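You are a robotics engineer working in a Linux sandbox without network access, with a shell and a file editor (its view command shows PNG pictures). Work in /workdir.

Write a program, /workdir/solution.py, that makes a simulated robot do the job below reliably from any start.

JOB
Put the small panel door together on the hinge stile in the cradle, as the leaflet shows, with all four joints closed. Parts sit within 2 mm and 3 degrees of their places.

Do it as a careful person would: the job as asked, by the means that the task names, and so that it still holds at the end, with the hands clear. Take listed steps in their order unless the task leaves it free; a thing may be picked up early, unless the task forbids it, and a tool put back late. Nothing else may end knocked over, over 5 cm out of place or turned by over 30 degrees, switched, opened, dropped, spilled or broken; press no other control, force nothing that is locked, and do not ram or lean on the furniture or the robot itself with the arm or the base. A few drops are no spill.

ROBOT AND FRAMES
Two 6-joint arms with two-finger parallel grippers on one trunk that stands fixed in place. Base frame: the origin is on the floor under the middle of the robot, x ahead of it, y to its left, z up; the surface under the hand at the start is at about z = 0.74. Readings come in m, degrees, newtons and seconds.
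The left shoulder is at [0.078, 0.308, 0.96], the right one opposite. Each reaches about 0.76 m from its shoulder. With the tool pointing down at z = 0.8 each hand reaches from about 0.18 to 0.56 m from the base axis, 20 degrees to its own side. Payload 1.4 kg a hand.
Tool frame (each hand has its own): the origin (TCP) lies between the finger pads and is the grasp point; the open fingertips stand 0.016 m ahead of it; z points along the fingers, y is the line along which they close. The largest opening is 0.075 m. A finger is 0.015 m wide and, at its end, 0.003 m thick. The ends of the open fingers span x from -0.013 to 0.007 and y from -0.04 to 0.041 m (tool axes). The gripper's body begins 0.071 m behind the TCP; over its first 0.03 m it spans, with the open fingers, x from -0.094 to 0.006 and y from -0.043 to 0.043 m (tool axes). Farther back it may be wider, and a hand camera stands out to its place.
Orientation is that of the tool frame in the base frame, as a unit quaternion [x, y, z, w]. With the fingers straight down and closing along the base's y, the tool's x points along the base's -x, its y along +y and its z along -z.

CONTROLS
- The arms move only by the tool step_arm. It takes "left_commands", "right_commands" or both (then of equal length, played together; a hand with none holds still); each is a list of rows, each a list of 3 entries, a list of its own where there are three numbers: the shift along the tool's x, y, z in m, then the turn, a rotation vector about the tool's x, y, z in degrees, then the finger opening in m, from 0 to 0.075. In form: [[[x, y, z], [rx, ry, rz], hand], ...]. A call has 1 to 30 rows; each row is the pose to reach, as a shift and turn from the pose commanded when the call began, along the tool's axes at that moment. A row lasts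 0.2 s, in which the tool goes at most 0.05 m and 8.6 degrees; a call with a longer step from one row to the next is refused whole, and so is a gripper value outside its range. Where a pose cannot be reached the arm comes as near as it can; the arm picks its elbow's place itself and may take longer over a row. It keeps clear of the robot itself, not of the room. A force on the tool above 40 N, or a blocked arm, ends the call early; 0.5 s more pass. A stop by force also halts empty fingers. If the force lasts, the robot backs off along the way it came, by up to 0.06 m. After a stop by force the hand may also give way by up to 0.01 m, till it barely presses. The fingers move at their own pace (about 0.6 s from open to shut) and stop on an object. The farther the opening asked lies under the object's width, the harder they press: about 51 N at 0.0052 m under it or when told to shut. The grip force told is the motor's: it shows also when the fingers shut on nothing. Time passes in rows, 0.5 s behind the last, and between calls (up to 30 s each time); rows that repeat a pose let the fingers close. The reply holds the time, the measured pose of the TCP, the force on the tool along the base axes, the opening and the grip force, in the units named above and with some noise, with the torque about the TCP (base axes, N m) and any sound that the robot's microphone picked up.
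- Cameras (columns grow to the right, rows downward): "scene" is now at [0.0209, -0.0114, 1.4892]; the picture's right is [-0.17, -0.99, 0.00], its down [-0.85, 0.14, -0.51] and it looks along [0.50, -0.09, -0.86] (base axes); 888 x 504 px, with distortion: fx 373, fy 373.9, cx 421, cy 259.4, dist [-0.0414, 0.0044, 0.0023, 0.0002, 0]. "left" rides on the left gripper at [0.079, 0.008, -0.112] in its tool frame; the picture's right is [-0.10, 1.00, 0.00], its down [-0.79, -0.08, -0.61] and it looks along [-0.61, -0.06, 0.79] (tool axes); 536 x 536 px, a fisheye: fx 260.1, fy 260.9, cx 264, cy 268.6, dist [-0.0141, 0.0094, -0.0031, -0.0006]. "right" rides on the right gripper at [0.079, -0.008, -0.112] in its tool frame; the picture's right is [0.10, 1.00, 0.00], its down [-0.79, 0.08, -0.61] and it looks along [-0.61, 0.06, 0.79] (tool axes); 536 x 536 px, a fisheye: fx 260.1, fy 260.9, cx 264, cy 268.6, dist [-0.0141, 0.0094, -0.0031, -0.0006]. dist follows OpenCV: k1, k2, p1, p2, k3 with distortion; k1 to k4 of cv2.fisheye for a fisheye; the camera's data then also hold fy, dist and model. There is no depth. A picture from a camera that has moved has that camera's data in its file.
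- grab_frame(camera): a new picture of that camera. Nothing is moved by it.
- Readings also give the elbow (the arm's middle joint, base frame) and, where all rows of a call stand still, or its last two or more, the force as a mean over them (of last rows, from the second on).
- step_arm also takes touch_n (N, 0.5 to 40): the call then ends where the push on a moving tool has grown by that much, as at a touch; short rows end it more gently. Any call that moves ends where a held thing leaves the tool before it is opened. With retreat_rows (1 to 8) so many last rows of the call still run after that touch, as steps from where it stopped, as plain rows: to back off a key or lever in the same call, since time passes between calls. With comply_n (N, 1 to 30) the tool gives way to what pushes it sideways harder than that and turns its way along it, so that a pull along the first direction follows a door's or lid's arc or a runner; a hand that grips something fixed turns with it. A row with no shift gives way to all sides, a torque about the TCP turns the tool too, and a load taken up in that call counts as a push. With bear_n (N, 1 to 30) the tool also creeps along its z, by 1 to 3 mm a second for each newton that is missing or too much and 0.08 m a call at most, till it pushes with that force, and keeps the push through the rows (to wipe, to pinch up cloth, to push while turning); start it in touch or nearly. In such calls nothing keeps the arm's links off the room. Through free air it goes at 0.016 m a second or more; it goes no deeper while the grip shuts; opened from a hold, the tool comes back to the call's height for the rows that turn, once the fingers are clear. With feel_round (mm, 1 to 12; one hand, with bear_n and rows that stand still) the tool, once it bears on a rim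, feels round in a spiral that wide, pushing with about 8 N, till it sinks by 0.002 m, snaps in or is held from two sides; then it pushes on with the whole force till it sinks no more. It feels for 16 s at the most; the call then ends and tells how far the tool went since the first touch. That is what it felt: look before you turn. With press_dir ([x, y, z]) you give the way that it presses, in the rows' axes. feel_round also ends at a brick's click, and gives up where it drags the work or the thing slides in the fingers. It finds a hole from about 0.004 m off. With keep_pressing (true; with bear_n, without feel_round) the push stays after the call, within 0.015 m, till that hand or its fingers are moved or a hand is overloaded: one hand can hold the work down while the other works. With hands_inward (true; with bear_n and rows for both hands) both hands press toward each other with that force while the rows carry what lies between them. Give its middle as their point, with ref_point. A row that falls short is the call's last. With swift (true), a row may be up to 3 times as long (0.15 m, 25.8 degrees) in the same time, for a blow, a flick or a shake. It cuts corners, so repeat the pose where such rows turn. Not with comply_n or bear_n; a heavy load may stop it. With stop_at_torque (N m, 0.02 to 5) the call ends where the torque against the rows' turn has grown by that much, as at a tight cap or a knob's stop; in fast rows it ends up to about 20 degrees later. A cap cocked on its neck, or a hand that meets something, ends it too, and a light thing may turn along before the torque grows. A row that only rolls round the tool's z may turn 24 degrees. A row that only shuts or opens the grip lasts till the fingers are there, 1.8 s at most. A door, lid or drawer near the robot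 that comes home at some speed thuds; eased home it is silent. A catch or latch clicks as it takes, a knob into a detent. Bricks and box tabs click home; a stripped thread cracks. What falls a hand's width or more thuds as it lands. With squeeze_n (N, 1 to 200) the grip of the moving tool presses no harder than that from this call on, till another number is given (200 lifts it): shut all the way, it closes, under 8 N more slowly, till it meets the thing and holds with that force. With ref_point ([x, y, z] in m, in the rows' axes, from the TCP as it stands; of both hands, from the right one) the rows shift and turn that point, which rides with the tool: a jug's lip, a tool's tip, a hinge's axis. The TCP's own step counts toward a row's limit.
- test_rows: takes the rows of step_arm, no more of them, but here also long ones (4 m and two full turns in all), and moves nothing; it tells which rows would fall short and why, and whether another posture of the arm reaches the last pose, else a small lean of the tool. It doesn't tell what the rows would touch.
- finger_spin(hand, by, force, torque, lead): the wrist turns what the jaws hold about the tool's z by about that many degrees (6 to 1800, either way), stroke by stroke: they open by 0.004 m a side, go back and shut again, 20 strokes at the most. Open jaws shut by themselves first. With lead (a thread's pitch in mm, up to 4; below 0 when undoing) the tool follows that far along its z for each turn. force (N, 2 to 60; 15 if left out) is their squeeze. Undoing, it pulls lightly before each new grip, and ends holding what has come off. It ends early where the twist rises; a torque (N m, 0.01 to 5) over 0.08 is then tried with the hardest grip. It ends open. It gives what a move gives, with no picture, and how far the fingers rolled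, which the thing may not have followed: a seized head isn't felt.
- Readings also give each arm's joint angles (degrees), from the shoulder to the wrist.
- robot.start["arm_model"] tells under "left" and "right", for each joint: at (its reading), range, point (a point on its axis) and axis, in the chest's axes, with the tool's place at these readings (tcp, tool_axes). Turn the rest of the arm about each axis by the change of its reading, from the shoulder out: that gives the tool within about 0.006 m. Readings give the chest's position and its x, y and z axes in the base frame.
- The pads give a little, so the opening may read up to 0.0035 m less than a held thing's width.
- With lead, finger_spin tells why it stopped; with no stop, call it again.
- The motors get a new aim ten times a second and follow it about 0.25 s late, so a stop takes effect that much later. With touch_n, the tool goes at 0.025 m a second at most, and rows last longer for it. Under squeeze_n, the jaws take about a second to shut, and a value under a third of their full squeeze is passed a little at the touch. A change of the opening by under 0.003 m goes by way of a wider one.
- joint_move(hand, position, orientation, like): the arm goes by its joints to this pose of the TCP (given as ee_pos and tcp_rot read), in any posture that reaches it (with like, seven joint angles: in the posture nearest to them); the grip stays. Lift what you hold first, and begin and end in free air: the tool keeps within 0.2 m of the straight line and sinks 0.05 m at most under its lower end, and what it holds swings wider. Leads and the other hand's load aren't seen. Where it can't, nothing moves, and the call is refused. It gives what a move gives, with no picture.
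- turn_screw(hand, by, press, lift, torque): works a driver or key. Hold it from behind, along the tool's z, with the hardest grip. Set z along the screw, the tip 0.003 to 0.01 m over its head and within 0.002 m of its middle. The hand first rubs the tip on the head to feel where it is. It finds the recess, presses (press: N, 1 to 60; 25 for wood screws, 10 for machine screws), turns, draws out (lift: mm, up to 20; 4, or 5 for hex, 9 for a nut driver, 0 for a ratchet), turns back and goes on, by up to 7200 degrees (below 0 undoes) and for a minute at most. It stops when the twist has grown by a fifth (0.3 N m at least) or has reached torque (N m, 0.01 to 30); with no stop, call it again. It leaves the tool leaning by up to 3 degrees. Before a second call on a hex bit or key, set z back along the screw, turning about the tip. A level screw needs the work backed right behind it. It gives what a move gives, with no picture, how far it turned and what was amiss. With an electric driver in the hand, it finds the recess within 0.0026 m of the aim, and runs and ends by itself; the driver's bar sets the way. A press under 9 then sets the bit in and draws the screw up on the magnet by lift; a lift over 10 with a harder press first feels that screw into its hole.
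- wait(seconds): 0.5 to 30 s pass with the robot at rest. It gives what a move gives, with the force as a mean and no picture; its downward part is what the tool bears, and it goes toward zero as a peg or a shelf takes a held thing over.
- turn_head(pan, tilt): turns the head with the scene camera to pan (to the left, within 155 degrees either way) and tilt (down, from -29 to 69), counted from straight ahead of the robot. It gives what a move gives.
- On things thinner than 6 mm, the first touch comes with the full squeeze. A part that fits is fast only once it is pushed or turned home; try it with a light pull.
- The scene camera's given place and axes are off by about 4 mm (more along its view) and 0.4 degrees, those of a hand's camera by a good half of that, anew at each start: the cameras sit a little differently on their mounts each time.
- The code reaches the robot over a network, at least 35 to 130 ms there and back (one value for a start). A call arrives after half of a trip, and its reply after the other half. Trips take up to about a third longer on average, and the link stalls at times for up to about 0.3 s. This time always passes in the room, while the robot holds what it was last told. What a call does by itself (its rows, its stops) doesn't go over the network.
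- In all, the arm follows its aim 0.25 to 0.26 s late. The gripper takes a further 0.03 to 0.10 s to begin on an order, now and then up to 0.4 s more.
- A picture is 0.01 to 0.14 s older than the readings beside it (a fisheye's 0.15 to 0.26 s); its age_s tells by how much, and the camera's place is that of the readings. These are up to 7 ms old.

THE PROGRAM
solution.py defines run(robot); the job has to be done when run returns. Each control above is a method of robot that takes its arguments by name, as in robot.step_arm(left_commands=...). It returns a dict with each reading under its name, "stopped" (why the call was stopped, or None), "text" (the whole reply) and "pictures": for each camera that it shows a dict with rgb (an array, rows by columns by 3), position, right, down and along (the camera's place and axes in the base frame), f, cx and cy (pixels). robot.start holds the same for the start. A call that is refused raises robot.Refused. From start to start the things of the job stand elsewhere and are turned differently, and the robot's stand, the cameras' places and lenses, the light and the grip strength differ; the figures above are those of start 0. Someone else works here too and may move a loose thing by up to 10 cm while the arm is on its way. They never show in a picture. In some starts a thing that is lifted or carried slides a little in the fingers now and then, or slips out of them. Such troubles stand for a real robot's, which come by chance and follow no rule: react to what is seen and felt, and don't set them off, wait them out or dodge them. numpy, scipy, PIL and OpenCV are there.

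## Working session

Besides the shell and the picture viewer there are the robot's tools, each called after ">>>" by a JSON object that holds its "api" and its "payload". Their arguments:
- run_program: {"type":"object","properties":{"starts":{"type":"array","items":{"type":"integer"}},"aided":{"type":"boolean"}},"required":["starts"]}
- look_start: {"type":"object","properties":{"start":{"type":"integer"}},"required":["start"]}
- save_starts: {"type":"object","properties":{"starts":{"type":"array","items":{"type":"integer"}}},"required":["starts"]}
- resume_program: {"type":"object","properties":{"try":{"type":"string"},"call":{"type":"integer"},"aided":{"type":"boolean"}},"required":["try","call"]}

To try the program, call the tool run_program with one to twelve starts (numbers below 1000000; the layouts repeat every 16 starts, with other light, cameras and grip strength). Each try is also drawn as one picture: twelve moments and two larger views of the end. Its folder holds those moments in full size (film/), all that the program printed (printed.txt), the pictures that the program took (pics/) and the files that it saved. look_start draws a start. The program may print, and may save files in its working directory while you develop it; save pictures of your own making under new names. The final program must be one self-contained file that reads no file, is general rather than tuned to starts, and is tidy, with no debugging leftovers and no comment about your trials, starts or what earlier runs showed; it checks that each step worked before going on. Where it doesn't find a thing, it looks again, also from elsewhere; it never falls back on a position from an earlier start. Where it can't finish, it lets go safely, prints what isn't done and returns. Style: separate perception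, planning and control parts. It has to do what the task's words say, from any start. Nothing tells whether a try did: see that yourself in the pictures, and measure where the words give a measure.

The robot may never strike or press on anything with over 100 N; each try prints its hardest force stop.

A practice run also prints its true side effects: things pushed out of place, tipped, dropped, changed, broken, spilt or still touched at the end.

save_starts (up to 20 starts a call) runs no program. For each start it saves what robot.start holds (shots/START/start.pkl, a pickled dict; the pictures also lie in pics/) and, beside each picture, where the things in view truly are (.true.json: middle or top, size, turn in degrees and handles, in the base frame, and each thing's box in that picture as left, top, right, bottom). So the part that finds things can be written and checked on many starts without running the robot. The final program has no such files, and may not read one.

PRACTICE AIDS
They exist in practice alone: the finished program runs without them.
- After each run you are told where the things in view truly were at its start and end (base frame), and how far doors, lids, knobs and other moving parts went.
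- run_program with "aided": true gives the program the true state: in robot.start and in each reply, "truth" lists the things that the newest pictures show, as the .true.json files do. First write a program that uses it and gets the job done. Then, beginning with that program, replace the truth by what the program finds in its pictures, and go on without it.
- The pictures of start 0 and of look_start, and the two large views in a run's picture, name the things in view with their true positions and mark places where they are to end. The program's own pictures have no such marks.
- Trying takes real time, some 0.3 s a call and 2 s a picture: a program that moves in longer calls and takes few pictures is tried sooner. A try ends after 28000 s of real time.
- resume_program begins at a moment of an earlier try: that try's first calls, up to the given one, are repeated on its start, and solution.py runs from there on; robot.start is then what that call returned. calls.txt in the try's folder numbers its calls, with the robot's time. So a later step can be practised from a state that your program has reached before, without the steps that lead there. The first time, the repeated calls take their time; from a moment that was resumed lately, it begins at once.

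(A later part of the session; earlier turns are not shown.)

```bash
cd /workdir/dev; cat p7z_steps.py
```

```text
# ======================================================================================================
# Planning: how to hold a part and bring it to its place
# ======================================================================================================

Grip = collections.namedtuple('Grip', 'T width opening askew', defaults=[None])
Approach = collections.namedtuple('Approach', 'poses widths rise merit')
Plan = collections.namedtuple('Plan', 'merit steps')
NO_PLAN = Plan(-np.inf, [])
RISE = 0.032


class Grips:
    """All ways to hold a shape by two opposite faces: the tool's pose in the shape's frame, the width and the firmness."""

    PAD = np.array([(x, 0, z) for x in (-6, 0, 5) for z in (14, 10, 6, 2, -2, -6)]) * MM
    TIP = np.array([(-8, 0, 16), (7, 0, 16)]) * MM

    def __init__(self, shape):
        half, e, columns = shape.blocks[0, 1], np.eye(3), []
        centres, radii = hand_balls(OPEN)
        solid = centres[:, 2] < -0.07
        for axis in np.flatnonzero(half < 0.03):
            a, b = (axis + 1) % 3, (axis + 2) % 3
            ticks = [np.linspace(-1, 1, 5 if half[k] < 0.03 else 7 if half[k] < 0.06 else 13) * (half[k] - min(8 * MM, 0.4 * half[k])) for k in (a, b)]
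            spots = np.array([pose(None, u * e[a] + v * e[b]) for u, v in itertools.product(*ticks)])
            turns = np.array([frame((0, 0, 0), np.cos(turn) * e[a] + np.sin(turn) * e[b], flip * e[axis])
                              for turn, flip in itertools.product(np.arange(0, 360, 7.5) * DEG, (1, -1))])
            stack = backed((spots[:, None] @ turns).reshape(-1, 4, 4), 8 * MM)
            covered = (np.abs(place(stack, self.PAD)) < half).all(-1).mean(1)
            room = (Body('part', shape, np.eye(4)).distance(place(stack, centres[solid])) - radii[solid]).min(1)
            keep = (covered > 0.45) & (room > 9 * MM)
            kinds = axis * len(turns) + np.tile(np.arange(len(turns)), len(spots))
            firmness = covered - 1 - 4 * np.linalg.norm(stack[:, :3, 3], axis=1)
            shallow = (np.abs(place(stack, self.TIP)) < half - 2.5 * MM).all((1, 2))
            columns.append([v[keep] for v in (stack, np.full(len(stack), 2 * half[axis]), firmness, kinds, shallow)])
        self.poses, self.widths, self.firmness, self.kinds, self.shallow = map(np.concatenate, zip(*columns))

    def including(self, grip):
        """A copy with one more grip at its end."""
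        more = copy.copy(self)
        for name, value in dict(poses=grip.T, widths=grip.width, firmness=0, kinds=-1, shallow=False).items():
            setattr(more, name, np.concatenate([getattr(self, name), [value]]))
        return more

    def shortlist(self, merit, reaches=1):
        """The best usable grip for each direction of the hand and each of so many reaches along the part."""
        order = np.argsort(-merit)[:np.isfinite(merit).sum()]
        kinds = 3 * self.kinds + (reaches > 1) * np.sign(np.round(self.poses[:, :3, 3].sum(1) / 0.12))
        return order[np.unique(kinds[order], return_index=True)[1]]


def backed(poses, distance):
    """Tool poses drawn back along their own z."""
    return poses @ pose(None, -distance * UP)


def raised(poses, height):
    return pose(None, height * UP) @ poses


def touching(spot, y, roll, tilt):
    """The tool's pose with its fingertips on a level face at the spot, tilted about y and rolled by so many degrees."""
    T = backed(frame(spot, -UP, y) @ pose(rot(EY * tilt * DEG) @ rot(UP * roll * DEG)), 0.016)
    return raised(T, spot[2] - apply(T, np.array(list(itertools.product((-8, 7), (-3, 3), (16,)))) * MM)[:, 2].min())


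def pressing(calibrations, bench, bodies, spot):
    """The side and the tool pose with which the spot is best pressed from above."""
    options = []
    for side, calibration in calibrations.items():
        across = np.cross(UP, spot - [0.06, 0.3 * SIDES[side], 0])
        tools = np.array([touching(spot, across, roll, tilt) for roll in (0, -45, 45) for tilt in range(0, -71, -7)])
        _, room, gap = Space(calibration, bench, bodies, 0).rate(np.concatenate([raised(tools, 0.008), raised(tools, 0.03)]))
        room, gap = room.reshape(2, -1).min(0), gap.reshape(2, -1).min(0)
        merit = np.where((room > 2) & (gap > 3 * MM), np.minimum(room, 10) / 40 - tools[:, 2, 2], -np.inf)
        options.append((merit.max(), side, tools[merit.argmax()]))
    merit, side, T = max(options, key=lambda option: option[0])
    if not np.isfinite(merit):
        raise Trouble('no hand reaches the spot to press on')
    return side, T


def over_bench(bench, tools):
    """Whether the fingertips are off the bench and the camera looks over it, for each of a stack of tool poses."""
    camera, tips = place(tools, np.array([CAMERA_BALLS[-1, :3], 0.015 * UP])).swapaxes(0, 1)
    return (camera[:, 2] > TABLE_Z + 0.018) & (bench.distance(tips) > 0)


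def ease(calibration, bench, bodies, tools, widths, rise=RISE):
    """How easily an arm takes or leaves a part with the tool at each of the poses: merit, at best 0, and finger opening."""
    shape = tools.shape[:-2]
    tools, widths = tools.reshape(-1, 4, 4), np.broadcast_to(widths, shape).ravel()
    merit, opening = np.full(len(tools), -np.inf), np.zeros(len(tools))
    index = np.flatnonzero(over_bench(bench, tools))
    index = index[calibration.room(raised(tools[index], rise)) > 1]
    tools = tools[index]
    q = calibration.joints(np.stack([tools, raised(tools, rise), backed(tools, 0.02), backed(tools, 0.04)], 1))
    room = calibration.slack(q).min(1)
    for width in np.unique(widths):
        rows = np.flatnonzero((room > 1) & (widths[index] == width))
        shut = Space(calibration, bench, bodies, width).clearance(q[rows, 0])
        rows, shut = rows[shut > 2 * MM], shut[shut > 2 * MM]
        for spare in (14 * MM, 9 * MM, 5.5 * MM):
            gap = np.minimum(shut, Space(calibration, bench, bodies, width + 2 * spare).clearance(q[rows].reshape(-1, 6)).reshape(-1, 4).min(1))
            value = np.sqrt(np.minimum(room[rows] / 12, 1)) + 2 * np.sqrt(np.clip(np.minimum(gap, spare) / (11 * MM), 0, 1)) - 3
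            better = (gap > 2 * MM) & (value > merit[index[rows]])
            merit[index[rows[better]]], opening[index[rows[better]]] = value[better], width + 2 * spare
            rows, shut = rows[gap < np.minimum(shut, 9 * MM)], shut[gap < np.minimum(shut, 9 * MM)]
    return merit.reshape(shape), opening.reshape(shape)


def in_sight(tools, mount, points):
    """For each of a stack of tool poses, the share of the points that its camera sees past the fingers."""
    cameras = tools @ mount
    local = directions((points - cameras[:, None, :3, 3]) @ cameras[:, :3, :3])
    return ((local[..., 2] > np.cos(54 * DEG)) & (local[..., 1] < -0.12 + 0.6 * np.maximum(np.abs(local[..., 0]) - 0.2, 0))).mean(1)


class Seat:
    """Where a part is to be set down: its pose, the two feet that lead the way, and their heights in mm on the way down.

    short lists the heights at which it may be let go; below the height guided, it cannot fall out any more.
    """

    def __init__(self, home, axes, feet, heights, flips=(), short=(0,), snug=True):
        self.home, self.axes, self.feet, self.heights = home, axes[:3, :3], apply(axes, feet), np.array(heights) * MM
        self.goals = [home] + [home @ pose(rot(axis * np.pi)) for axis in flips]
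        self.short, self.snug, self.top, self.entered = short, snug, self.heights.max(), False
        self.guided = 1.3 * max(short) + 9 * MM

    @classmethod
    def in_door(cls, shape, cradle, end=0):
        home = cradle @ HOMES[shape][end > 0]
        if shape is RAIL:
            return cls(home, cradle, [(end * 0.1175, 0, -0.022)] * 2, [(28, 28), (17, 17), (9, 9), (0, 0)], [EX])
        if shape is PANEL:
            return cls(home, cradle, [(-0.1, 0, -0.007), (0.1, 0, -0.007)],
                       [(145, 145), (131, 131), (122, 126), (112, 120), (108, 110), (60, 60), (13, 13), (0, 0)], [EX, EY, UP], (0, 0.012, 0.025, 0.04, 0.055))
        return cls(home, cradle, [(-0.1175, 0, 0.11), (0.1175, 0, 0.11)], [(29, 29), (26, 31), (17, 25), (17, 17), (9, 9), (0, 0)], [UP])

    @classmethod
    def at_rest(cls, shape, T):
        """On the bench, or in a slot of the panel rest if the part is above the bench there."""
        floor = (shape.corners @ T[2, :3]).min()
        if T[2, 3] + floor < TABLE_Z + 2 * MM:
            return cls(T, pose(None, T[:3, 3]), [floor * UP] * 2, [(20, 20), (0, 0)], snug=False)
        depth = 22 if shape is PANEL else 12
        return cls(T, T, [(-0.06, 0, floor), (0.06, 0, floor)], [(depth + 7, depth + 7), (depth - 5, depth + 2), (depth - 6, depth - 6), (0, 0)])

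    def rest_of_way(self, T):
        """This seat for a part at T that is on its way in already."""
        rest, now = copy.copy(self), self.offsets(T)[:, 2]
        rest.heights = np.vstack([now, self.heights[(self.heights < now - 2 * MM).all(1) | ~self.heights.any(1)]])
        rest.goals, rest.top, rest.entered = [self.nearest(T)], now.max(), True
        rest.short = [short for short in self.short if short < max(now.min() - 0.01, MM)]
        return rest

    def nearest(self, T):
        return min(self.goals, key=lambda goal: apart(goal, T)[1])

    def offsets(self, T):
        """Where each foot of a part at T is from its place, along the seat's axes."""
        return (apply(T @ inv(self.nearest(T)), self.feet) - self.feet) @ self.axes

    def pose(self, goal, offsets):
        """The part's pose at which its feet have these offsets."""
        moves, span = np.asarray(offsets) @ self.axes.T, self.feet[1] - self.feet[0]
        turn = np.cross(span, moves[1] - moves[0]) / max(span @ span, 1e-6)
        return shifted(turned(goal, turn, self.feet.mean(0)), moves.mean(0))

    def holds(self, T, height=3.5 * MM):
        """Whether a part at T is in this seat and no higher than that."""
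        offsets = self.offsets(T)
        return apart(self.nearest(T), T)[1] < 8 * DEG and np.abs(offsets[:, :2]).max() < 6 * MM and offsets[:, 2].max() < height


class Planner:
    """Chooses arm, grip and steps in between that bring one part from where it is to one of the fittings."""

    GRIPS = {shape: Grips(shape) for shape in (RAIL, PANEL, STILE)}
    DETOUR, SCOOPS = 0.8, np.array([17, 30, 42]) * DEG

    def __init__(self, calibrations, bench, bodies, part, seats, holder=None, mishaps=()):
        """holder is the side and the grip, if the part is in a hand already; mishaps are sides and tool poses that failed."""
        self.calibrations, self.bench, self.bodies, self.part = calibrations, bench, bodies, part
        self.holder, self.mishaps = holder, mishaps
        self.grips = self.GRIPS[part.shape] if holder is None else self.GRIPS[part.shape].including(holder[1])
        self.flat = part.shape is PANEL and abs(part.T[2, 1]) > 0.7 and holder is None
        self.rise = 0 if any(seat.entered for seat in seats) else RISE
        self.approaches = [Approach(self.grips.poses, self.grips.widths, 0, np.zeros(len(self.grips.poses)))]
        self.approaches += [self._scoop(angle) for angle in self.SCOOPS if self.flat]
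        self.fits = {side: self._fits(side, seats) for side in calibrations}

    def _scoop(self, angle):
        """No hand gets level with a lying panel, so the fingers come tipped down by an angle; the panel swings into line on lifting."""
        tips = np.array([turned(np.eye(4), way * angle * EX, 4 * MM * UP) for way in (-1, 1)])
        poses = self.grips.poses @ tips[1 * (self.grips.poses[:, :3, 1] @ self.part.T[2, :3] > 0)]
        width = (24 * np.tan(angle) + 6 / np.cos(angle)) * MM
        centres, radii = hand_balls(width + 11 * MM)
        clear = (self.part.at(np.eye(4)).distance(place(poses, centres)) - radii).min(1) > MM
        depth = (self.part.shape.bounds[1] - np.abs(poses[:, :3, 3]))[:, ::2].min(1)
        merit = -1.5 * angle ** 2 - 40 * np.maximum(0.012 - depth, 0)
        return Approach(poses, np.full(len(poses), width), 0.2 * np.sin(angle) - 0.02, np.where(clear, merit, -np.inf))

    def _ease(self, side, T, chosen=slice(None), rise=RISE, approach=None):
        """Merit and opening for the chosen grips, with the part at T or at each of a stack of poses."""
        poses, widths, extra, merit = approach or self.approaches[0]
        tools = T[..., None, :, :] @ poses[chosen]
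        easy, opening = ease(self.calibrations[side], self.bench, self.bodies, tools, widths[chosen], rise + extra)
        return easy + merit[chosen] - self.distrust(side, tools), opening

    def _taking(self, side, T, chosen=slice(None)):
        """For each approach, the merits and openings for taking the part with the chosen grips."""
        return np.stack([self._ease(side, T, chosen, self.rise, approach) for approach in self.approaches], 1)

    def distrust(self, side, tools):
        """A penalty for each of a stack of tool poses, which grows with the mishaps at poses like it."""
        count = sum((np.linalg.norm(tools[..., :3, 3] - T[:3, 3], axis=-1) < 0.045) & ((tools[..., :3, :3] * T[:3, :3]).sum((-1, -2)) > 1 + 2 * np.cos(20 * DEG))
                    for failed, T in self.mishaps if failed == side)
        return 0.35 * count ** 2

    def _takes(self, side):
        if self.holder is None:
            return self._taking(side, self.part.T)[0].max(0)
        merit = np.full(len(self.grips.poses), -np.inf)
        merit[-1] = 0 if side == self.holder[0] else -np.inf
        return merit

    def _fits(self, side, seats):
        """For each grip, the merit of fitting the part with it and the step that does so."""
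        calibration, merits, steps = self.calibrations[side], [], []
        if not seats:
            return np.full(len(self.grips.poses), -np.inf), []
        for seat in seats:
            for goal, short in itertools.product(seat.goals, seat.short):
                merit, opening = self._ease(side, raised(goal, short), rise=seat.top + 4 * MM - short)
                seen = in_sight(goal @ self.grips.poses, calibration.mount, np.linspace(*seat.feet, 3) + 0.01 * UP)
                merits.append(merit + 0.7 * (seen - 1) + self.grips.firmness - 25 * short)
                steps.append((seat, goal, short, opening))
        return np.max(merits, 0), [('fit', side, *steps[k][:3], steps[k][3][i]) for i, k in enumerate(np.argmax(merits, 0))]

    def _grip(self, i, opening):
        return Grip(self.grips.poses[i], self.grips.widths[i], opening)

    def _take(self, side, i):
        merits, openings = self._taking(side, self.part.T, [i])[..., 0]
        k = merits.argmax()
        grip = self._grip(i, openings[k])._replace(askew=self.approaches[k].poses[i] if k else None)
        return 'take', side, grip, self.rise + self.approaches[k].rise

    def _onward(self, places):
        """For each of a stack of resting poses, the merit of taking the part from there straight to its place."""
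        best = np.full(len(places), -np.inf)
        for side, (merit, _) in self.fits.items():
< truncated lines 255-267 >
...rs[0])).min(1)
            places += list(poses[np.minimum(self.room(poses), inside) > 0.025][:300])
        for rest in self.bodies:
            if rest.shape is PANEL_REST and shape is not RAIL:
                places += [rest.T @ pose(rot(UP * turn), SLOTS[shape] + along * EX) for turn in (0, np.pi) for along in (0, -0.03, 0.03)]
        return np.array(places).reshape(-1, 4, 4)

    def room(self, poses, trim=0):
        """The gap between the other things and the part, trimmed all round by so much, at each of the poses."""
        centres, radii = part_balls(self.part.shape)
        points = place(poses, centres - np.clip(centres, -trim, trim)).astype(np.float32)
        return (np.min([body.distance(points) for body in self.bodies], 0) - radii).min(1)

    def worth(self, places):
        """How good each of a stack of poses, all in the part's present stance, is for going on from."""
        grips, tools = self.grips, self.part.T @ self.grips.poses
        if self.part.shape is PANEL:
            chosen = RANDOM.permutation(np.flatnonzero(np.isfinite(self.approaches[-1].merit) & grips.shallow))[:500]
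        else:
            usable = (np.abs(tools[:, 2, 1]) < 0.5) & over_bench(self.bench, tools) & grips.shallow
            chosen = grips.shortlist(np.where(usable, grips.firmness, -np.inf), 3)
        taking = np.max([self._taking(side, places, chosen)[0].max((0, 2), initial=-np.inf) for side in self.calibrations], 0)
        return taking - 2 if self.flat else np.maximum(self._onward(places), taking - 2)

    def _direct(self, takes):
        best = NO_PLAN
        for side, merit in takes.items():
            total = merit + self.fits[side][0]
            i = total.argmax()
            if total[i] > best.merit:
                best = Plan(total[i], [self._take(side, i), self.fits[side][1][i]])
        return best

    def _relay(self, takes, dead_end):
        """Puts the part down where it can be taken with a better grip; dead_end is the merit of a place where it can't."""
        places, best = self._resting_places(), NO_PLAN
        onward = np.maximum(self._onward(places), dead_end - 10 * np.linalg.norm(places[:, :2, 3] - [0.4, 0.2], axis=1))
        for side, merit in takes.items():
            chosen = self.grips.shortlist(merit + self.grips.firmness)
            if len(chosen) and len(places):
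                lay, release = self._ease(side, places, chosen)
                total = (merit + self.grips.firmness)[chosen] + lay + onward[:, None] - self.DETOUR
                k, j = np.unravel_index(total.argmax(), total.shape)
                if total[k, j] > best.merit:
                    best = Plan(total[k, j], [self._take(side, chosen[j]),
                                              ('fit', side, Seat.at_rest(self.part.shape, places[k]), places[k], 0, release[k, j])])
        return best

    def _hand_over(self, takes, giver, taker):
        """Passes the part through the air to the other hand, which fits it."""
        grips, merit, count = self.grips, takes[giver], 1200
        first, second = grips.shortlist(merit + grips.firmness, 2), grips.shortlist(self.fits[taker][0], 2)
        if not len(first) or not len(second):
            return NO_PLAN
        centres, radii = hand_balls(0.05)
        room = np.array([gaps(place(grips.poses[second], centres), radii, apply(grips.poses[i], centres), radii) for i in first])
        pairs = np.where(room > 22 * MM, 30 * np.minimum(room - 0.04, 0), -np.inf) + (merit + grips.firmness)[first, None] + self.fits[taker][0][second]
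        rows, columns = np.unravel_index(np.argsort(-pairs, axis=None)[:min(np.isfinite(pairs).sum(), 300)], pairs.shape)
        if not len(rows):
            return NO_PLAN
        picks = RANDOM.integers(len(rows), size=20 * count)
        first, second, merits = first[rows[picks]], second[columns[picks]], pairs[rows[picks], columns[picks]] - self.DETOUR
        places = np.tile(np.eye(4), (len(picks), 1, 1))
        places[:, :3, :3] = Rotation.random(len(picks), random_state=RANDOM).as_matrix()
        places[:, :3, 3] = RANDOM.uniform([0.06, -0.12, 0.9], [0.17, 0.12, 1.1], (len(picks), 3)) + self.bench.overhang(0 * UP) * EX
        both = [(self.calibrations[side], places @ grips.poses[chosen], grips.widths[chosen]) for side, chosen in ((giver, first), (taker, second))]
        usable = np.flatnonzero(np.min([c.room(tools) for c, tools, _ in both], 0) > 8)[:count]
        usable = usable[self.room(places[usable]) > 0.04]
        merits = merits[usable] + sum(ease(c, self.bench, self.bodies, tools[usable], widths[usable], 0.01)[0] for c, tools, widths in both)
        for k, total in sorted(zip(usable, merits), key=lambda item: -item[1])[:60]:
            (centres, radii), (other, other_radii) = (Space(c, None, [], 0.05).balls(c.joints(tools[k:k + 1])) for c, tools, _ in both)
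            if gaps(centres, radii, other[0], other_radii)[0] > 22 * MM:
                i, j = first[k], second[k]
                return Plan(total, [self._take(giver, i), ('hand_over', giver, places[k], self._grip(j, grips.widths[j] + 0.028)),
                                    self.fits[taker][1][j]])
        return NO_PLAN

    def put_down(self, rise):
        """Any way to leave the part somewhere; if it is not in a hand yet, it is first lifted by so much."""
        self.rise = rise
        takes = {side: self._takes(side) for side in self.calibrations}
        plans = [self._relay(takes, -20)]
        if not plans[0].steps:
            seats = [Seat.at_rest(self.part.shape, T) for T in self._resting_places()[-12:]]
            self.fits = {side: self._fits(side, seats) for side in self.calibrations}
            plans += [self._hand_over(takes, *sides) for sides in itertools.permutations(self.calibrations)]
        return max(plans, key=lambda plan: plan.merit).steps[self.holder is not None:]

    def plan(self):
        takes = {side: self._takes(side) for side in self.calibrations}
        plans = [self._direct(takes)]
        if self.rise and plans[0].merit < -2:
            plans.append(self._relay(takes, -5))
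        if self.rise and max(plan.merit for plan in plans) < -3:
            plans += [self._hand_over(takes, *sides) for sides in itertools.permutations(self.calibrations)]
        best = max(plans, key=lambda plan: plan.merit)
        if self.holder is None and self.rise and (max(merit.max() for merit in takes.values()) < -0.8 or not best.steps):
            for brushing in (0, 8 * MM, 18 * MM):
                best = Slider(self, brushing).improve(best)
                if best.steps:
                    break
        return Plan(best.merit, best.steps[self.holder is not None:])


class Slider:
    """Plans how to slide a lying part under the fingertips to where it can be taken, on a grid of shifts and turns."""

    STEP, COST = np.array([0.015, 0.015, 15 * DEG]), np.array([2.5, 2.5, 0.25])
    TILTS = (0, -20, -32, -39, -43)  # Tilted farther, the fingers touch with their smooth backs instead of their pads.

    def __init__(self, planner, brushing):
        """brushing is how far the part may have to give way to things that it passes."""
        self.planner, self.part, self.brushing = planner, planner.part, brushing
        self.size = np.array([37, 57, 15] if self.part.shape is RAIL else [61, 121, 1])  # The longer parts don't turn under two fingertips.
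        self.moves = (np.indices(self.size).reshape(3, -1).T - self.size // 2) * self.STEP
        self.places, self.here = self._moved(self.moves), len(self.moves) // 2
        self.least_room = np.clip(planner.room(self.part.T[None], brushing)[0] - MM, -5 * MM, 0 if brushing else 6 * MM)

    def _moved(self, moves):
        return spun(np.tile(self.part.T, (len(moves), 1, 1)), moves[:, 2], moves * [1, 1, 0])

    def _space(self, side, width):
        return Space(self.planner.calibrations[side], self.planner.bench, self.planner.bodies, width)

    def _top(self, offset):
        """The point of the part's upper face at a level offset from its middle."""
        column = self.part.T[:3, 3] + offset + np.outer(np.arange(0.06, -0.06, -0.5 * MM), UP)
        return column[np.argmax(self.part.distance(column) < 0)]

    def _passable(self):
        """The places at which the part lies free and safe on the bench, and a fingertip can get at it."""
        planner, half = self.planner, self.part.shape.blocks[0, 1]
        cells = np.flatnonzero(planner.bench.inside(self.places[:, :3, 3]) > (0.008 if self.part.shape is PANEL else 0.045))
        cells = cells[planner.room(self.places[cells], self.brushing) > self.least_room]
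        passable, top = np.arange(len(self.places)) == self.here, self._top(0 * UP)[2]
        for along, tilt, side in itertools.product((0, 0.6, -0.6), (-43, -30, -10), SIDES):
            cells = cells[~passable[cells]]
            spots = place(self.places[cells], along * np.diag(half)[[half.argmax()]])[:, 0] * [1, 1, 0]
            headings = np.arctan2(spots[:, 1] - 0.3 * SIDES[side], spots[:, 0] - 0.06)
            tools = spun(np.tile(np.eye(4), (len(cells), 1, 1)), headings, spots) @ touching((top + 2 * MM) * UP, EY, 0, tilt)
            _, room, gap = self._space(side, 0).rate(tools)
            passable[cells] = (room > 1) & (gap > 5 * MM)
        return passable

    def _spread(self, values, passable):
        """For each place, the best of the values less the cost of sliding to where it holds."""
        costs = np.linalg.norm(np.moveaxis(np.indices((3, 3, 3)) - 1, 0, -1) * self.STEP * self.COST, axis=-1)
        values = np.maximum(values, -99).reshape(self.size)
        for _ in range(self.size.max() + 15):
            values = np.where(passable.reshape(self.size), ndimage.grey_dilation(values, structure=-costs, mode='nearest'), -99)
        return values.ravel()

    def _values(self):
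        """For each place, the merit of having the part there: to take it, or to slide it on."""
        passable = self._passable()
        cost = -self._spread(np.where(np.arange(len(passable)) == self.here, 0.0, -99), passable)
        cells = np.flatnonzero(cost < 50)
        if self.part.shape is PANEL:
            cells = cells[self.planner.bench.overhang(self.places[cells, :3, 3]) > -0.04]
        cells = cells[np.argsort(RANDOM.exponential(size=len(cells)) * np.exp(4 * cost[cells]))[:400]]
        worth = np.full(len(passable), -np.inf)
        worth[[*cells, self.here]] = self.planner.worth(self.places[[*cells, self.here]])
        return worth, self._spread(worth, passable)

    def _fingertips(self, side, width):
        """Tool poses, in the part's frame, that put the tips of the open or shut fingers on its top, and how far off its middle."""
        T, half = self.part.T, self.part.shape.blocks[0, 1]
        axis, outward = unit(T[:3, half.argmax()] * [1, 1, 0]), unit((T[:3, 3] - [0.06, 0.3 * SIDES[side], 0]) * [1, 1, 0])
        across = np.cross(axis, UP) * np.sign(np.cross(axis, UP) @ outward + 1e-9)
        breadth, length = np.abs(across @ T[:3, :3]) @ half, 0.8 * half.max() - 0.47 * width
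        spots = [along * length * axis - near * max(breadth - 0.014, 0) * across for along in (0, -1, 1) for near in (0, 0.7, 1.15)]
        skews = (0,) if breadth < 0.02 else (0, -20, 20) if breadth < 0.04 else range(-75, 76, 30)
        turns = ([(np.cross(UP, across), skew, roll) for skew in skews for roll in (0, 180)] if width else
                 [(np.cross(UP, outward), 0, roll) for roll in (0, -45, 45, -75, 75, -105, 105)])
        choices = [(spot, turn, tilt) for spot, turn, tilt in itertools.product(map(self._top, spots), turns, self.TILTS)
                   if abs(turn[2]) in (0, 45, 180) or tilt >= -20]
        tools = np.array([touching(spot, rot(UP * skew * DEG) @ y, roll, tilt) for spot, (y, skew, roll), tilt in choices])
        off_middle = np.array([np.linalg.norm((choice[0] - T[:3, 3])[:2]) for choice in choices]) / half.max()
        _, room, gap = self._space(side, width).rate(np.concatenate([tools, raised(tools, 0.02)]))
        usable = ((room > 1) & (gap > 5 * MM)).reshape(2, -1).all(0)
        return inv(T) @ tools[usable], off_middle[usable]

    def _drag(self, side, width, values):
        """The best single slide; the part can be turned only under two fingertips apart."""
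        planner, (hands, off_middle) = self.planner, self._fingertips(side, width)
        near = np.linalg.norm(self.moves[:, :2], axis=1) < (0.2 if width else 0.14)
        values = np.where(near & ((width > 0) | (self.moves[:, 2] == 0)), values, -np.inf)
        cells = np.argsort(-values)[:np.isfinite(values).sum()]
        reached = planner.calibrations[side].room(self.places[cells[:2500], None] @ hands).max(1, initial=0) > 1
        cells = cells[:2500][reached]
        if not len(cells):
            return NO_PLAN
        trails = np.stack([self._moved(s * self.moves[cells]) for s in np.linspace(0, 1, 9)], 1)
        free = np.flatnonzero(planner.room(trails.reshape(-1, 4, 4), self.brushing).reshape(len(cells), -1).min(1) > self.least_room)[:250]
        cells, tools = cells[free], trails[free][:, None] @ hands[:, None]
        room = planner.calibrations[side].room(np.concatenate([tools, raised(tools[:, :, -1:], 0.02)], 2)).min(-1)
        supported = planner.bench.inside(tools[:, :, -1, :3, 3]) > 0.3 * width
        comfort = np.where((room > 1) & supported, np.sqrt(np.clip(room / 12, 0, 1)) - 1 - (0.5 if width else 1) * off_middle, -np.inf)
        comfort -= 2.5 * planner.distrust(side, self.part.T @ hands)
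        choice = np.argsort(-comfort - RANDOM.uniform(0, 0.3, comfort.shape), axis=1)[:, :8]
        tools, comfort = tools[np.arange(len(cells))[:, None], choice], np.take_along_axis(comfort, choice, 1)
        comfort[self._space(side, width).rate(tools.reshape(-1, 4, 4))[2].reshape(tools.shape[:3]).min(-1, initial=1) < 5 * MM] = -np.inf
        if not np.isfinite(comfort).any():
            return NO_PLAN
        total = values[cells, None] + 0.4 * comfort - planner.DETOUR * (1 if width else 1.3)
        k, j = np.unravel_index(total.argmax(), total.shape)
        return Plan(total[k, j], [('drag', side, tools[k, j], width)])

    def improve(self, plan):
        """A slide, if that leads to something better than the plan."""
        if self.part.corners[:, 2].max() > TABLE_Z + 0.075:
            return plan
        worth, prospects = self._values()
        toppling = 1 + 5 * (np.abs(self.part.T[2, 0]) > 0.8 and self.part.shape is RAIL)
        costs = np.linalg.norm(self.moves * self.COST, axis=1)
        values = np.maximum(worth - toppling * costs, prospects - self.planner.DETOUR - 0.3 * costs)
        values[(prospects < prospects[self.here] + 0.03) | (prospects < -50)] = -np.inf
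        drag = max((self._drag(side, width, values) for side in SIDES for width in (0.055, 0)), key=lambda option: option.merit)
        return drag if drag.merit > max(plan.merit, worth[self.here] if plan.steps else -np.inf) else plan
```

```bash
cd /workdir/dev; cat p8_control.py; sed -n 1,200p p8z_hands.py
```

```text
# ======================================================================================================
# Control: moving the arms
# ======================================================================================================

class Arm:
    """Drives one arm by its joint angles and keeps track of what it was told and what it holds."""

    TREMOR = np.array([0.42, 1.1, -0.9, 0.65, 0.55, 0.55]) * DEG

    def __init__(self, robot, side):
        self.robot, self.side, self.calibration = robot, side, Calibration(side)
        self.grip, self.load, self.girth, self.bias = OPEN, None, 0, np.zeros(6)
        self._note(robot.start)
        self.aim = self.q

    def _note(self, reply):
        T = pose(Rotation.from_quat(reply[self.side + '_tcp_rot']).as_matrix(), reply[self.side + '_ee_pos'])
        q = joints(self.side, T)
        read = np.delete(reply[self.side + '_joint angles'], 2) * DEG
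        self.q = q if np.abs(q - read).max() < 0.5 * DEG else read
        self.width, self.force = reply[self.side + '_grip_width'], np.array(reply[self.side + '_ft_force'])

    @property
    def tool(self):
        return self.calibration.tool(self.q)

    @property
    def margin(self):
        """The room to keep from things on the way, which shrinks as the arm is calibrated."""
        return 0.02 + 0.035 / (1 + len(self.calibration.postures)) ** 2

    @property
    def held(self):
        return self.load.at(self.tool @ self.load.T)

    def links(self):
        centres, radii = arm_balls(self.side, (self.q + self.calibration.bend(self.q))[None])
        return apply(self.calibration.base, centres[0]), radii

    def synchronise(self):
        """Commands the present pose outright, so that later steps count from a known one."""
        self.aim, self.bias = np.clip(self.q, Q_LOW + DEG, Q_HIGH - DEG), np.zeros(6)
        T = forward(self.side, self.aim)
        try:
            self._note(self.robot.joint_move(hand=self.side, position=T[:3, 3].tolist(),
                                             orientation=Rotation.from_matrix(T[:3, :3]).as_quat().tolist()))
        except self.robot.Refused:
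            pass

    def play(self, postures):
        """Passes through the postures, one row each unless a step is too long for that."""
        rows, last = [], self.aim
        for q in postures:
            q = np.clip(q, Q_LOW + 0.3 * DEG, Q_HIGH - 0.3 * DEG)
            q[2] = max(q[2], FOREARM_SET + 4 * DEG)
            for count in itertools.count(1):
                steps = np.linspace(last, q, count + 1)
                tools = forward(self.side, steps)
                moves = np.array([apart(a, b) for a, b in zip(tools, tools[1:])])
                if (moves.max(0) <= [0.04, 8 * DEG]).all() and np.abs(q - last).max() / count < 12 * DEG:
                    break
            rows += list(steps[1:])
            last = q
        for first in range(0, len(rows), 30):
            back, batch = inv(forward(self.side, self.aim)), rows[first:first + 30]
            commands = [[D[:3, 3].tolist(), (rotvec(D) / DEG).tolist(), self.grip] for D in back @ forward(self.side, batch)]
            reply = self.robot.step_arm(**{self.side + '_commands': commands})
            self._note(reply)
            self.aim = self.q if reply['stopped'] else batch[-1]
            if self.load and self.width < 0.35 * self.girth:
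                name, self.load = self.load.name, None
                raise Trouble(f'the {name} has slipped out of the {self.side} hand')
            if reply['stopped']:
                raise Trouble(f'the {self.side} arm was stopped: {reply["stopped"]}')
            if 'out of reach' in reply['text']:
                raise Trouble(f'the {self.side} arm fell short')

    def tremble(self, way, fading=10, lead=0):
        """Follows the readings in way with a tremor, which frees the joints of their friction and then fades."""
        rows = np.array(list(way) + [way[-1]] * (fading + 1)) + self.bias + lead
        size = np.concatenate([np.full(len(way), 0.9), np.linspace(1, 0.35, fading), [0]])
        self.play(rows + np.outer(size * (-1) ** (np.arange(len(rows)) // 2), self.TREMOR))

    def settle(self, way, tolerance=1.2 * MM, tries=2):
        """Follows the readings in way through free air and comes to rest at the last, learning the joints' sag."""
        for _ in range(tries):
            self.tremble(way)
            error = way[-1] - self.q
            shift, turn = apart(forward(self.side, way[-1]), forward(self.side, self.q))
            if shift > 4 * MM: note('  settle', error / DEG * 10, f'{shift / MM:.1f}mm {turn / DEG:.2f}', 'bias', self.bias / DEG * 10)  #D
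            if shift > 18 * MM or turn > 4 * DEG:
                raise Trouble(f'the {self.side} arm is held back')
            self.bias = np.clip(self.bias + np.where(np.abs(error) > 0.3 * DEG, 0.8, 0.5) * error, -2.2 * DEG, 2.2 * DEG)
            if shift + 0.08 * turn < tolerance:
                break
            way = way[-1:]

    def line(self, T, step=6 * MM):
        """Readings along the straight way from the present true pose to T."""
        start = self.tool
        shift, turn = apart(T, start)
        count = max(1, int(np.ceil(max(shift / step, turn / (step / 0.15)))))
        q = self.calibration.joints(np.array([blend(start, T, (i + 1) / count) for i in range(count)]))
        if not (self.calibration.slack(q) > -2).all():
            raise Trouble(f'the {self.side} arm cannot reach')
        return list(q)

    def glide(self, T, **options):
        """Goes straight through free air to the true pose T."""
        self.settle(self.line(T), **options)

    def effort(self, force, point, q=None):
        """The lead of the command over the joints, now or at q, at which the tool exerts a force at a point."""
        return jacobian(self.side, self.q if q is None else q, point)[:3].T @ force / STIFFNESS

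        self.grip = float(np.clip(opening, 0, OPEN))
        self.play([self.aim] * 3)


# ======================================================================================================
# Control: looking, taking, sliding and fitting
# ======================================================================================================

PARKED = np.array([-55, -12, 115, 72, 90, 0]) * DEG


class Hands:
    """Carries out the steps of a plan with both arms, watching each as it goes."""

    def __init__(self, arms, sight):
        self.arms, self.sight = arms, sight
        self.purpose, self.mishaps = None, []

    def other(self, arm):
        return next(a for a in self.arms.values() if a is not arm)

    def space(self, arm, alone=False):
        other = self.other(arm)
        centres, radii = Space(other.calibration, None, [], other.width, other.load).balls(other.q[None])
        return Space(arm.calibration, self.sight.bench, self.sight.bodies, arm.width, arm.load, None if alone else (centres[0], radii))

    def travel(self, arm, q):
        arm.calibration.correct()
        arm.play([posture + arm.bias for posture in self.space(arm).path(arm.q, q, arm.margin)])

    def park(self, arm):
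        if np.abs(arm.q - PARKED).max() > 5 * DEG:
            self.travel(arm, PARKED)

    def go(self, arm, T):
        """Travels to the true tool pose T and comes to rest there."""
        arm.calibration.correct()
        q = arm.calibration.joints(T)
        if arm.calibration.slack(q) < -1.5:
            raise Trouble(f'the {arm.side} arm cannot reach')
        self.travel(arm, q)
        arm.settle([q])

    def withdraw(self, arm):
        """Draws a hand that is among things straight out."""
        arm.tremble(self.space(arm).way_out(arm.q, 0.02), 4)

    def peek(self, arms, targets, merit, distance, unsure=(), room=0.01):
        """Looks at the target points with whichever of the arms gets the best view of them. Returns the fit."""
        options = []
        for arm in arms:
            arm.calibration.correct()
            options.append((*viewpoint(self.space(arm, True), arm.q, targets, self.sight.bodies, merit, arm.margin + room, distance), arm))
        _, q, arm = max(options, key=lambda option: option[0])
        if q is None:
            raise Trouble('there is no place to look from')
        self.park(self.other(arm))
        self.travel(arm, q)
        arm.settle([q], tries=1)
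        return self.sight.look([arm], unsure)

    def _behold(self, arm, part, unsure=False):
        """Looks at a part that the hand is closing in on, and forgets its place if it is not there."""
        if not self.sight.confirms(part, self.sight.look([arm], [part] * unsure)):
            part.doubtful = True
            raise Trouble(f'the {part.name} is not where it was')

    def _grasp(self, arm, part, grip):
        arm.set_grip(grip.opening)
        arm.calibration.correct()
        askew = grip.askew is not None
        stops = [backed(grip.askew if askew else grip.T, distance) for distance in (0.04, 0.018, 0)]
        way = self.space(arm).way_out(arm.calibration.joints(part.T @ stops[0]), 0.02)
        if len(way) > 2:
            stops.insert(0, inv(part.T) @ arm.calibration.tool(way[-1]))
        self.go(arm, part.T @ stops[0])
        part.cov = part.cov + spread([3, 3, 1], [0.5, 0.5, 2])
        self._behold(arm, part, True)
        for stop in stops[1:]:
            arm.glide(part.T @ stop)
            self._behold(arm, part)
        if apart(arm.tool, part.T @ stops[-1])[0] > 2 * MM:
            arm.glide(part.T @ stops[-1])
        note('before close', difference(arm.tool, part.T @ stops[-1]) / ([MM] * 3 + [DEG] * 3))  #D
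        for opening in np.arange(grip.opening, 0.012, -0.005)[1:] if askew else []:
            arm.set_grip(opening)
        arm.set_grip(0)
        note('width', arm.width)  #D
        if not grip.width - 4 * MM < arm.width < (grip.opening - 6 * MM if askew else grip.width + 2 * MM):
            arm.set_grip(grip.opening)
            part.doubtful = True
            raise Trouble(f'the {arm.side} hand did not get hold of the {part.name}')
        self.sight.bodies.remove(part)
        part.anchor = None
        arm.load, arm.girth = part.at(inv(grip.T) if askew else inv(arm.tool) @ part.T), grip.width

    def _let_go(self, arm, opening):
        arm.load = None
        arm.set_grip(opening)
        arm.tremble(arm.line(backed(arm.tool, 0.04)), 0)

    def look_over(self, arm):
        """Lets the other hand see the held part from the side and against the bench, where a slide or a pivot shows."""
        watcher, held, bench = self.other(arm), arm.held, self.sight.bench
        watcher.calibration.correct()

        def merit(eyes):
            rays = held.corners - eyes[:, None]
            behind = eyes[:, None] + rays * ((TABLE_Z - eyes[:, 2:]) / np.minimum(rays[..., 2], -1e-3))[..., None]
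            frontal = np.abs(directions(eyes - held.T[:3, 3]) @ arm.tool[:3, 1])
            return 5 * np.minimum(frontal, 0.7) + 2 * (bench.inside(behind) > 0).mean(1)

        links = [Body('link', LINK, pose(None, centre)) for centre in arm.links()[0][2:]]
        hiders = self.sight.bodies + links + [Body('hand', HAND_BLOCKS, arm.tool)]
        q = viewpoint(self.space(watcher), watcher.q, held.corners, hiders, merit, 0.05, (0.2, 0.33))[1]
        if q is not None:
            self.travel(watcher, q)
            watcher.settle([q], tries=1)
            self.sight.find_load(arm, watcher)

    def check_load(self, arm, eyes=None):
        """Measures how a part sits in the hand, searching more widely if it is not seen where it was."""
        for doubt in (spread(3, 3), spread(8, 8)):
            arm.load.cov = doubt
            self.sight.look(eyes or [arm])
            if not arm.load.doubtful:
                return
        raise Trouble(f'the {arm.load.name} is not as it should be in the hand')

    def set_down_here(self, arm):
        """Lowers the held part straight onto whatever is under it and lets go."""
        drops = np.array([raised(arm.tool, -drop) for drop in np.arange(0, 0.3, 3 * MM)])
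        q, room, gap = self.space(arm).rate(drops)
        way = q[:max(1, np.cumprod((room > 0) & (gap > min(gap[0], 0) - MM)).sum())]
        arm.tremble(way, 2)
        self._let_go(arm, arm.girth + 0.02)

    def follow(self, part, steps):
        """Does the steps; the side and tool pose at which one goes wrong are kept, so that the next plan tries another."""
        try:
            for action, *details in steps:
                getattr(self, action)(part, *details)
        except Trouble:
            self.mishaps.append(self.purpose)
            raise

    def take(self, part, side, grip, rise):
        arm, self.purpose = self.arms[side], (side, part.T @ grip.T)
        self.park(self.other(arm))
        self._grasp(arm, part, grip)
        T0 = arm.load.T  #D
        arm.tremble(arm.line(raised(arm.tool, rise), 4 * MM), 6)
        self.check_load(arm)
        note('in hand', difference(arm.load.T, T0) / ([MM] * 3 + [DEG] * 3), tru(self, arm.held))  #D

    def hand_over(self, part, side, T, grip):
        giver, taker = self.arms[side], self.other(self.arms[side])
        self.go(giver, T @ inv(giver.load.T))
        self.look_over(giver)
        if giver.load.doubtful:
            self.check_load(giver)
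        part.T, part.cov, load, giver.load = giver.held.T, spread(4, 1.5), giver.load, None
        self.sight.bodies.append(part)
        try:
            self._grasp(taker, part, grip)
        except Trouble:
            self.sight.bodies.remove(part)
            giver.load = load
            raise
        self._let_go(giver, giver.girth + 0.028)
        self.check_load(taker)
        self.park(giver)

    def drag(self, part, side, way, width):
        arm, planned, self.purpose = self.arms[side], part.T, (side, way[0])
        self.park(self.other(arm))
        arm.set_grip(width)
        self.go(arm, raised(way[0], 0.02))
        part.cov = part.cov + spread([3, 3, 1], [0.5, 0.5, 2])
        self._behold(arm, part, True)
        way = way + pose(np.zeros((3, 3)), (part.T - planned)[:3, 3] * [1, 1, 0]) * [[1], [1], [1], [0]]
        arm.glide(raised(way[0], 3 * MM))
        tips = apply(way[0], 0.016 * UP)
        arm.tremble(arm.line(way[0]), 4, arm.effort(-5 * UP, tips))
        start, shares = arm.tool, np.linspace(0, 1, 2 + int(np.dot(apart(*way[:2]), [1 / (6 * MM), 1 / (3 * DEG)])))[1:]
        trail = arm.calibration.joints(np.array([blend(a, b, s) for a, b in zip(way, way[1:]) for s in shares]))
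        arm.tremble([q + arm.effort(-5 * UP, apply(arm.calibration.tool(q), 0.016 * UP), q) for q in trail], 3)
        move = difference(arm.tool @ inv(start) @ part.T, part.T) * 0.9
        part.T, part.cov = nudged(part.T, move * [1, 1, 0, 0, 0, 1]), spread([10, 10, 0.5], [0.5, 0.5, 10])
        arm.tremble(arm.line(raised(arm.tool, 0.02)), 6)
        self._behold(arm, part, True)

    def _watcher(self, arm, seat):
        """Puts the other hand's camera where it sees the part's feet across the holding hand's line of sight."""
        watcher = self.other(arm)
        watcher.calibration.correct()
        feet = seat.feet + max(seat.top - 0.012, 0) * UP
        spot = feet.mean(0)
        targets = (feet[:, None] + np.array(list(itertools.product((-1, 1), repeat=3))) * 0.02).reshape(-1, 3)
        own = unit((arm.calibration.camera(arm.q)[:3, 3] - spot) * [1, 1, 0])
        way = arm.calibration.joints(np.array([raised(arm.tool, -drop) for drop in np.linspace(0, seat.top + 0.01, 4)] + [backed(arm.tool, 0.04)]))
        centres, radii = self.space(arm).balls(way[np.isfinite(way).all(1)])
        space = self.space(watcher)
        space.other = np.vstack(centres), np.tile(radii, len(centres))
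```

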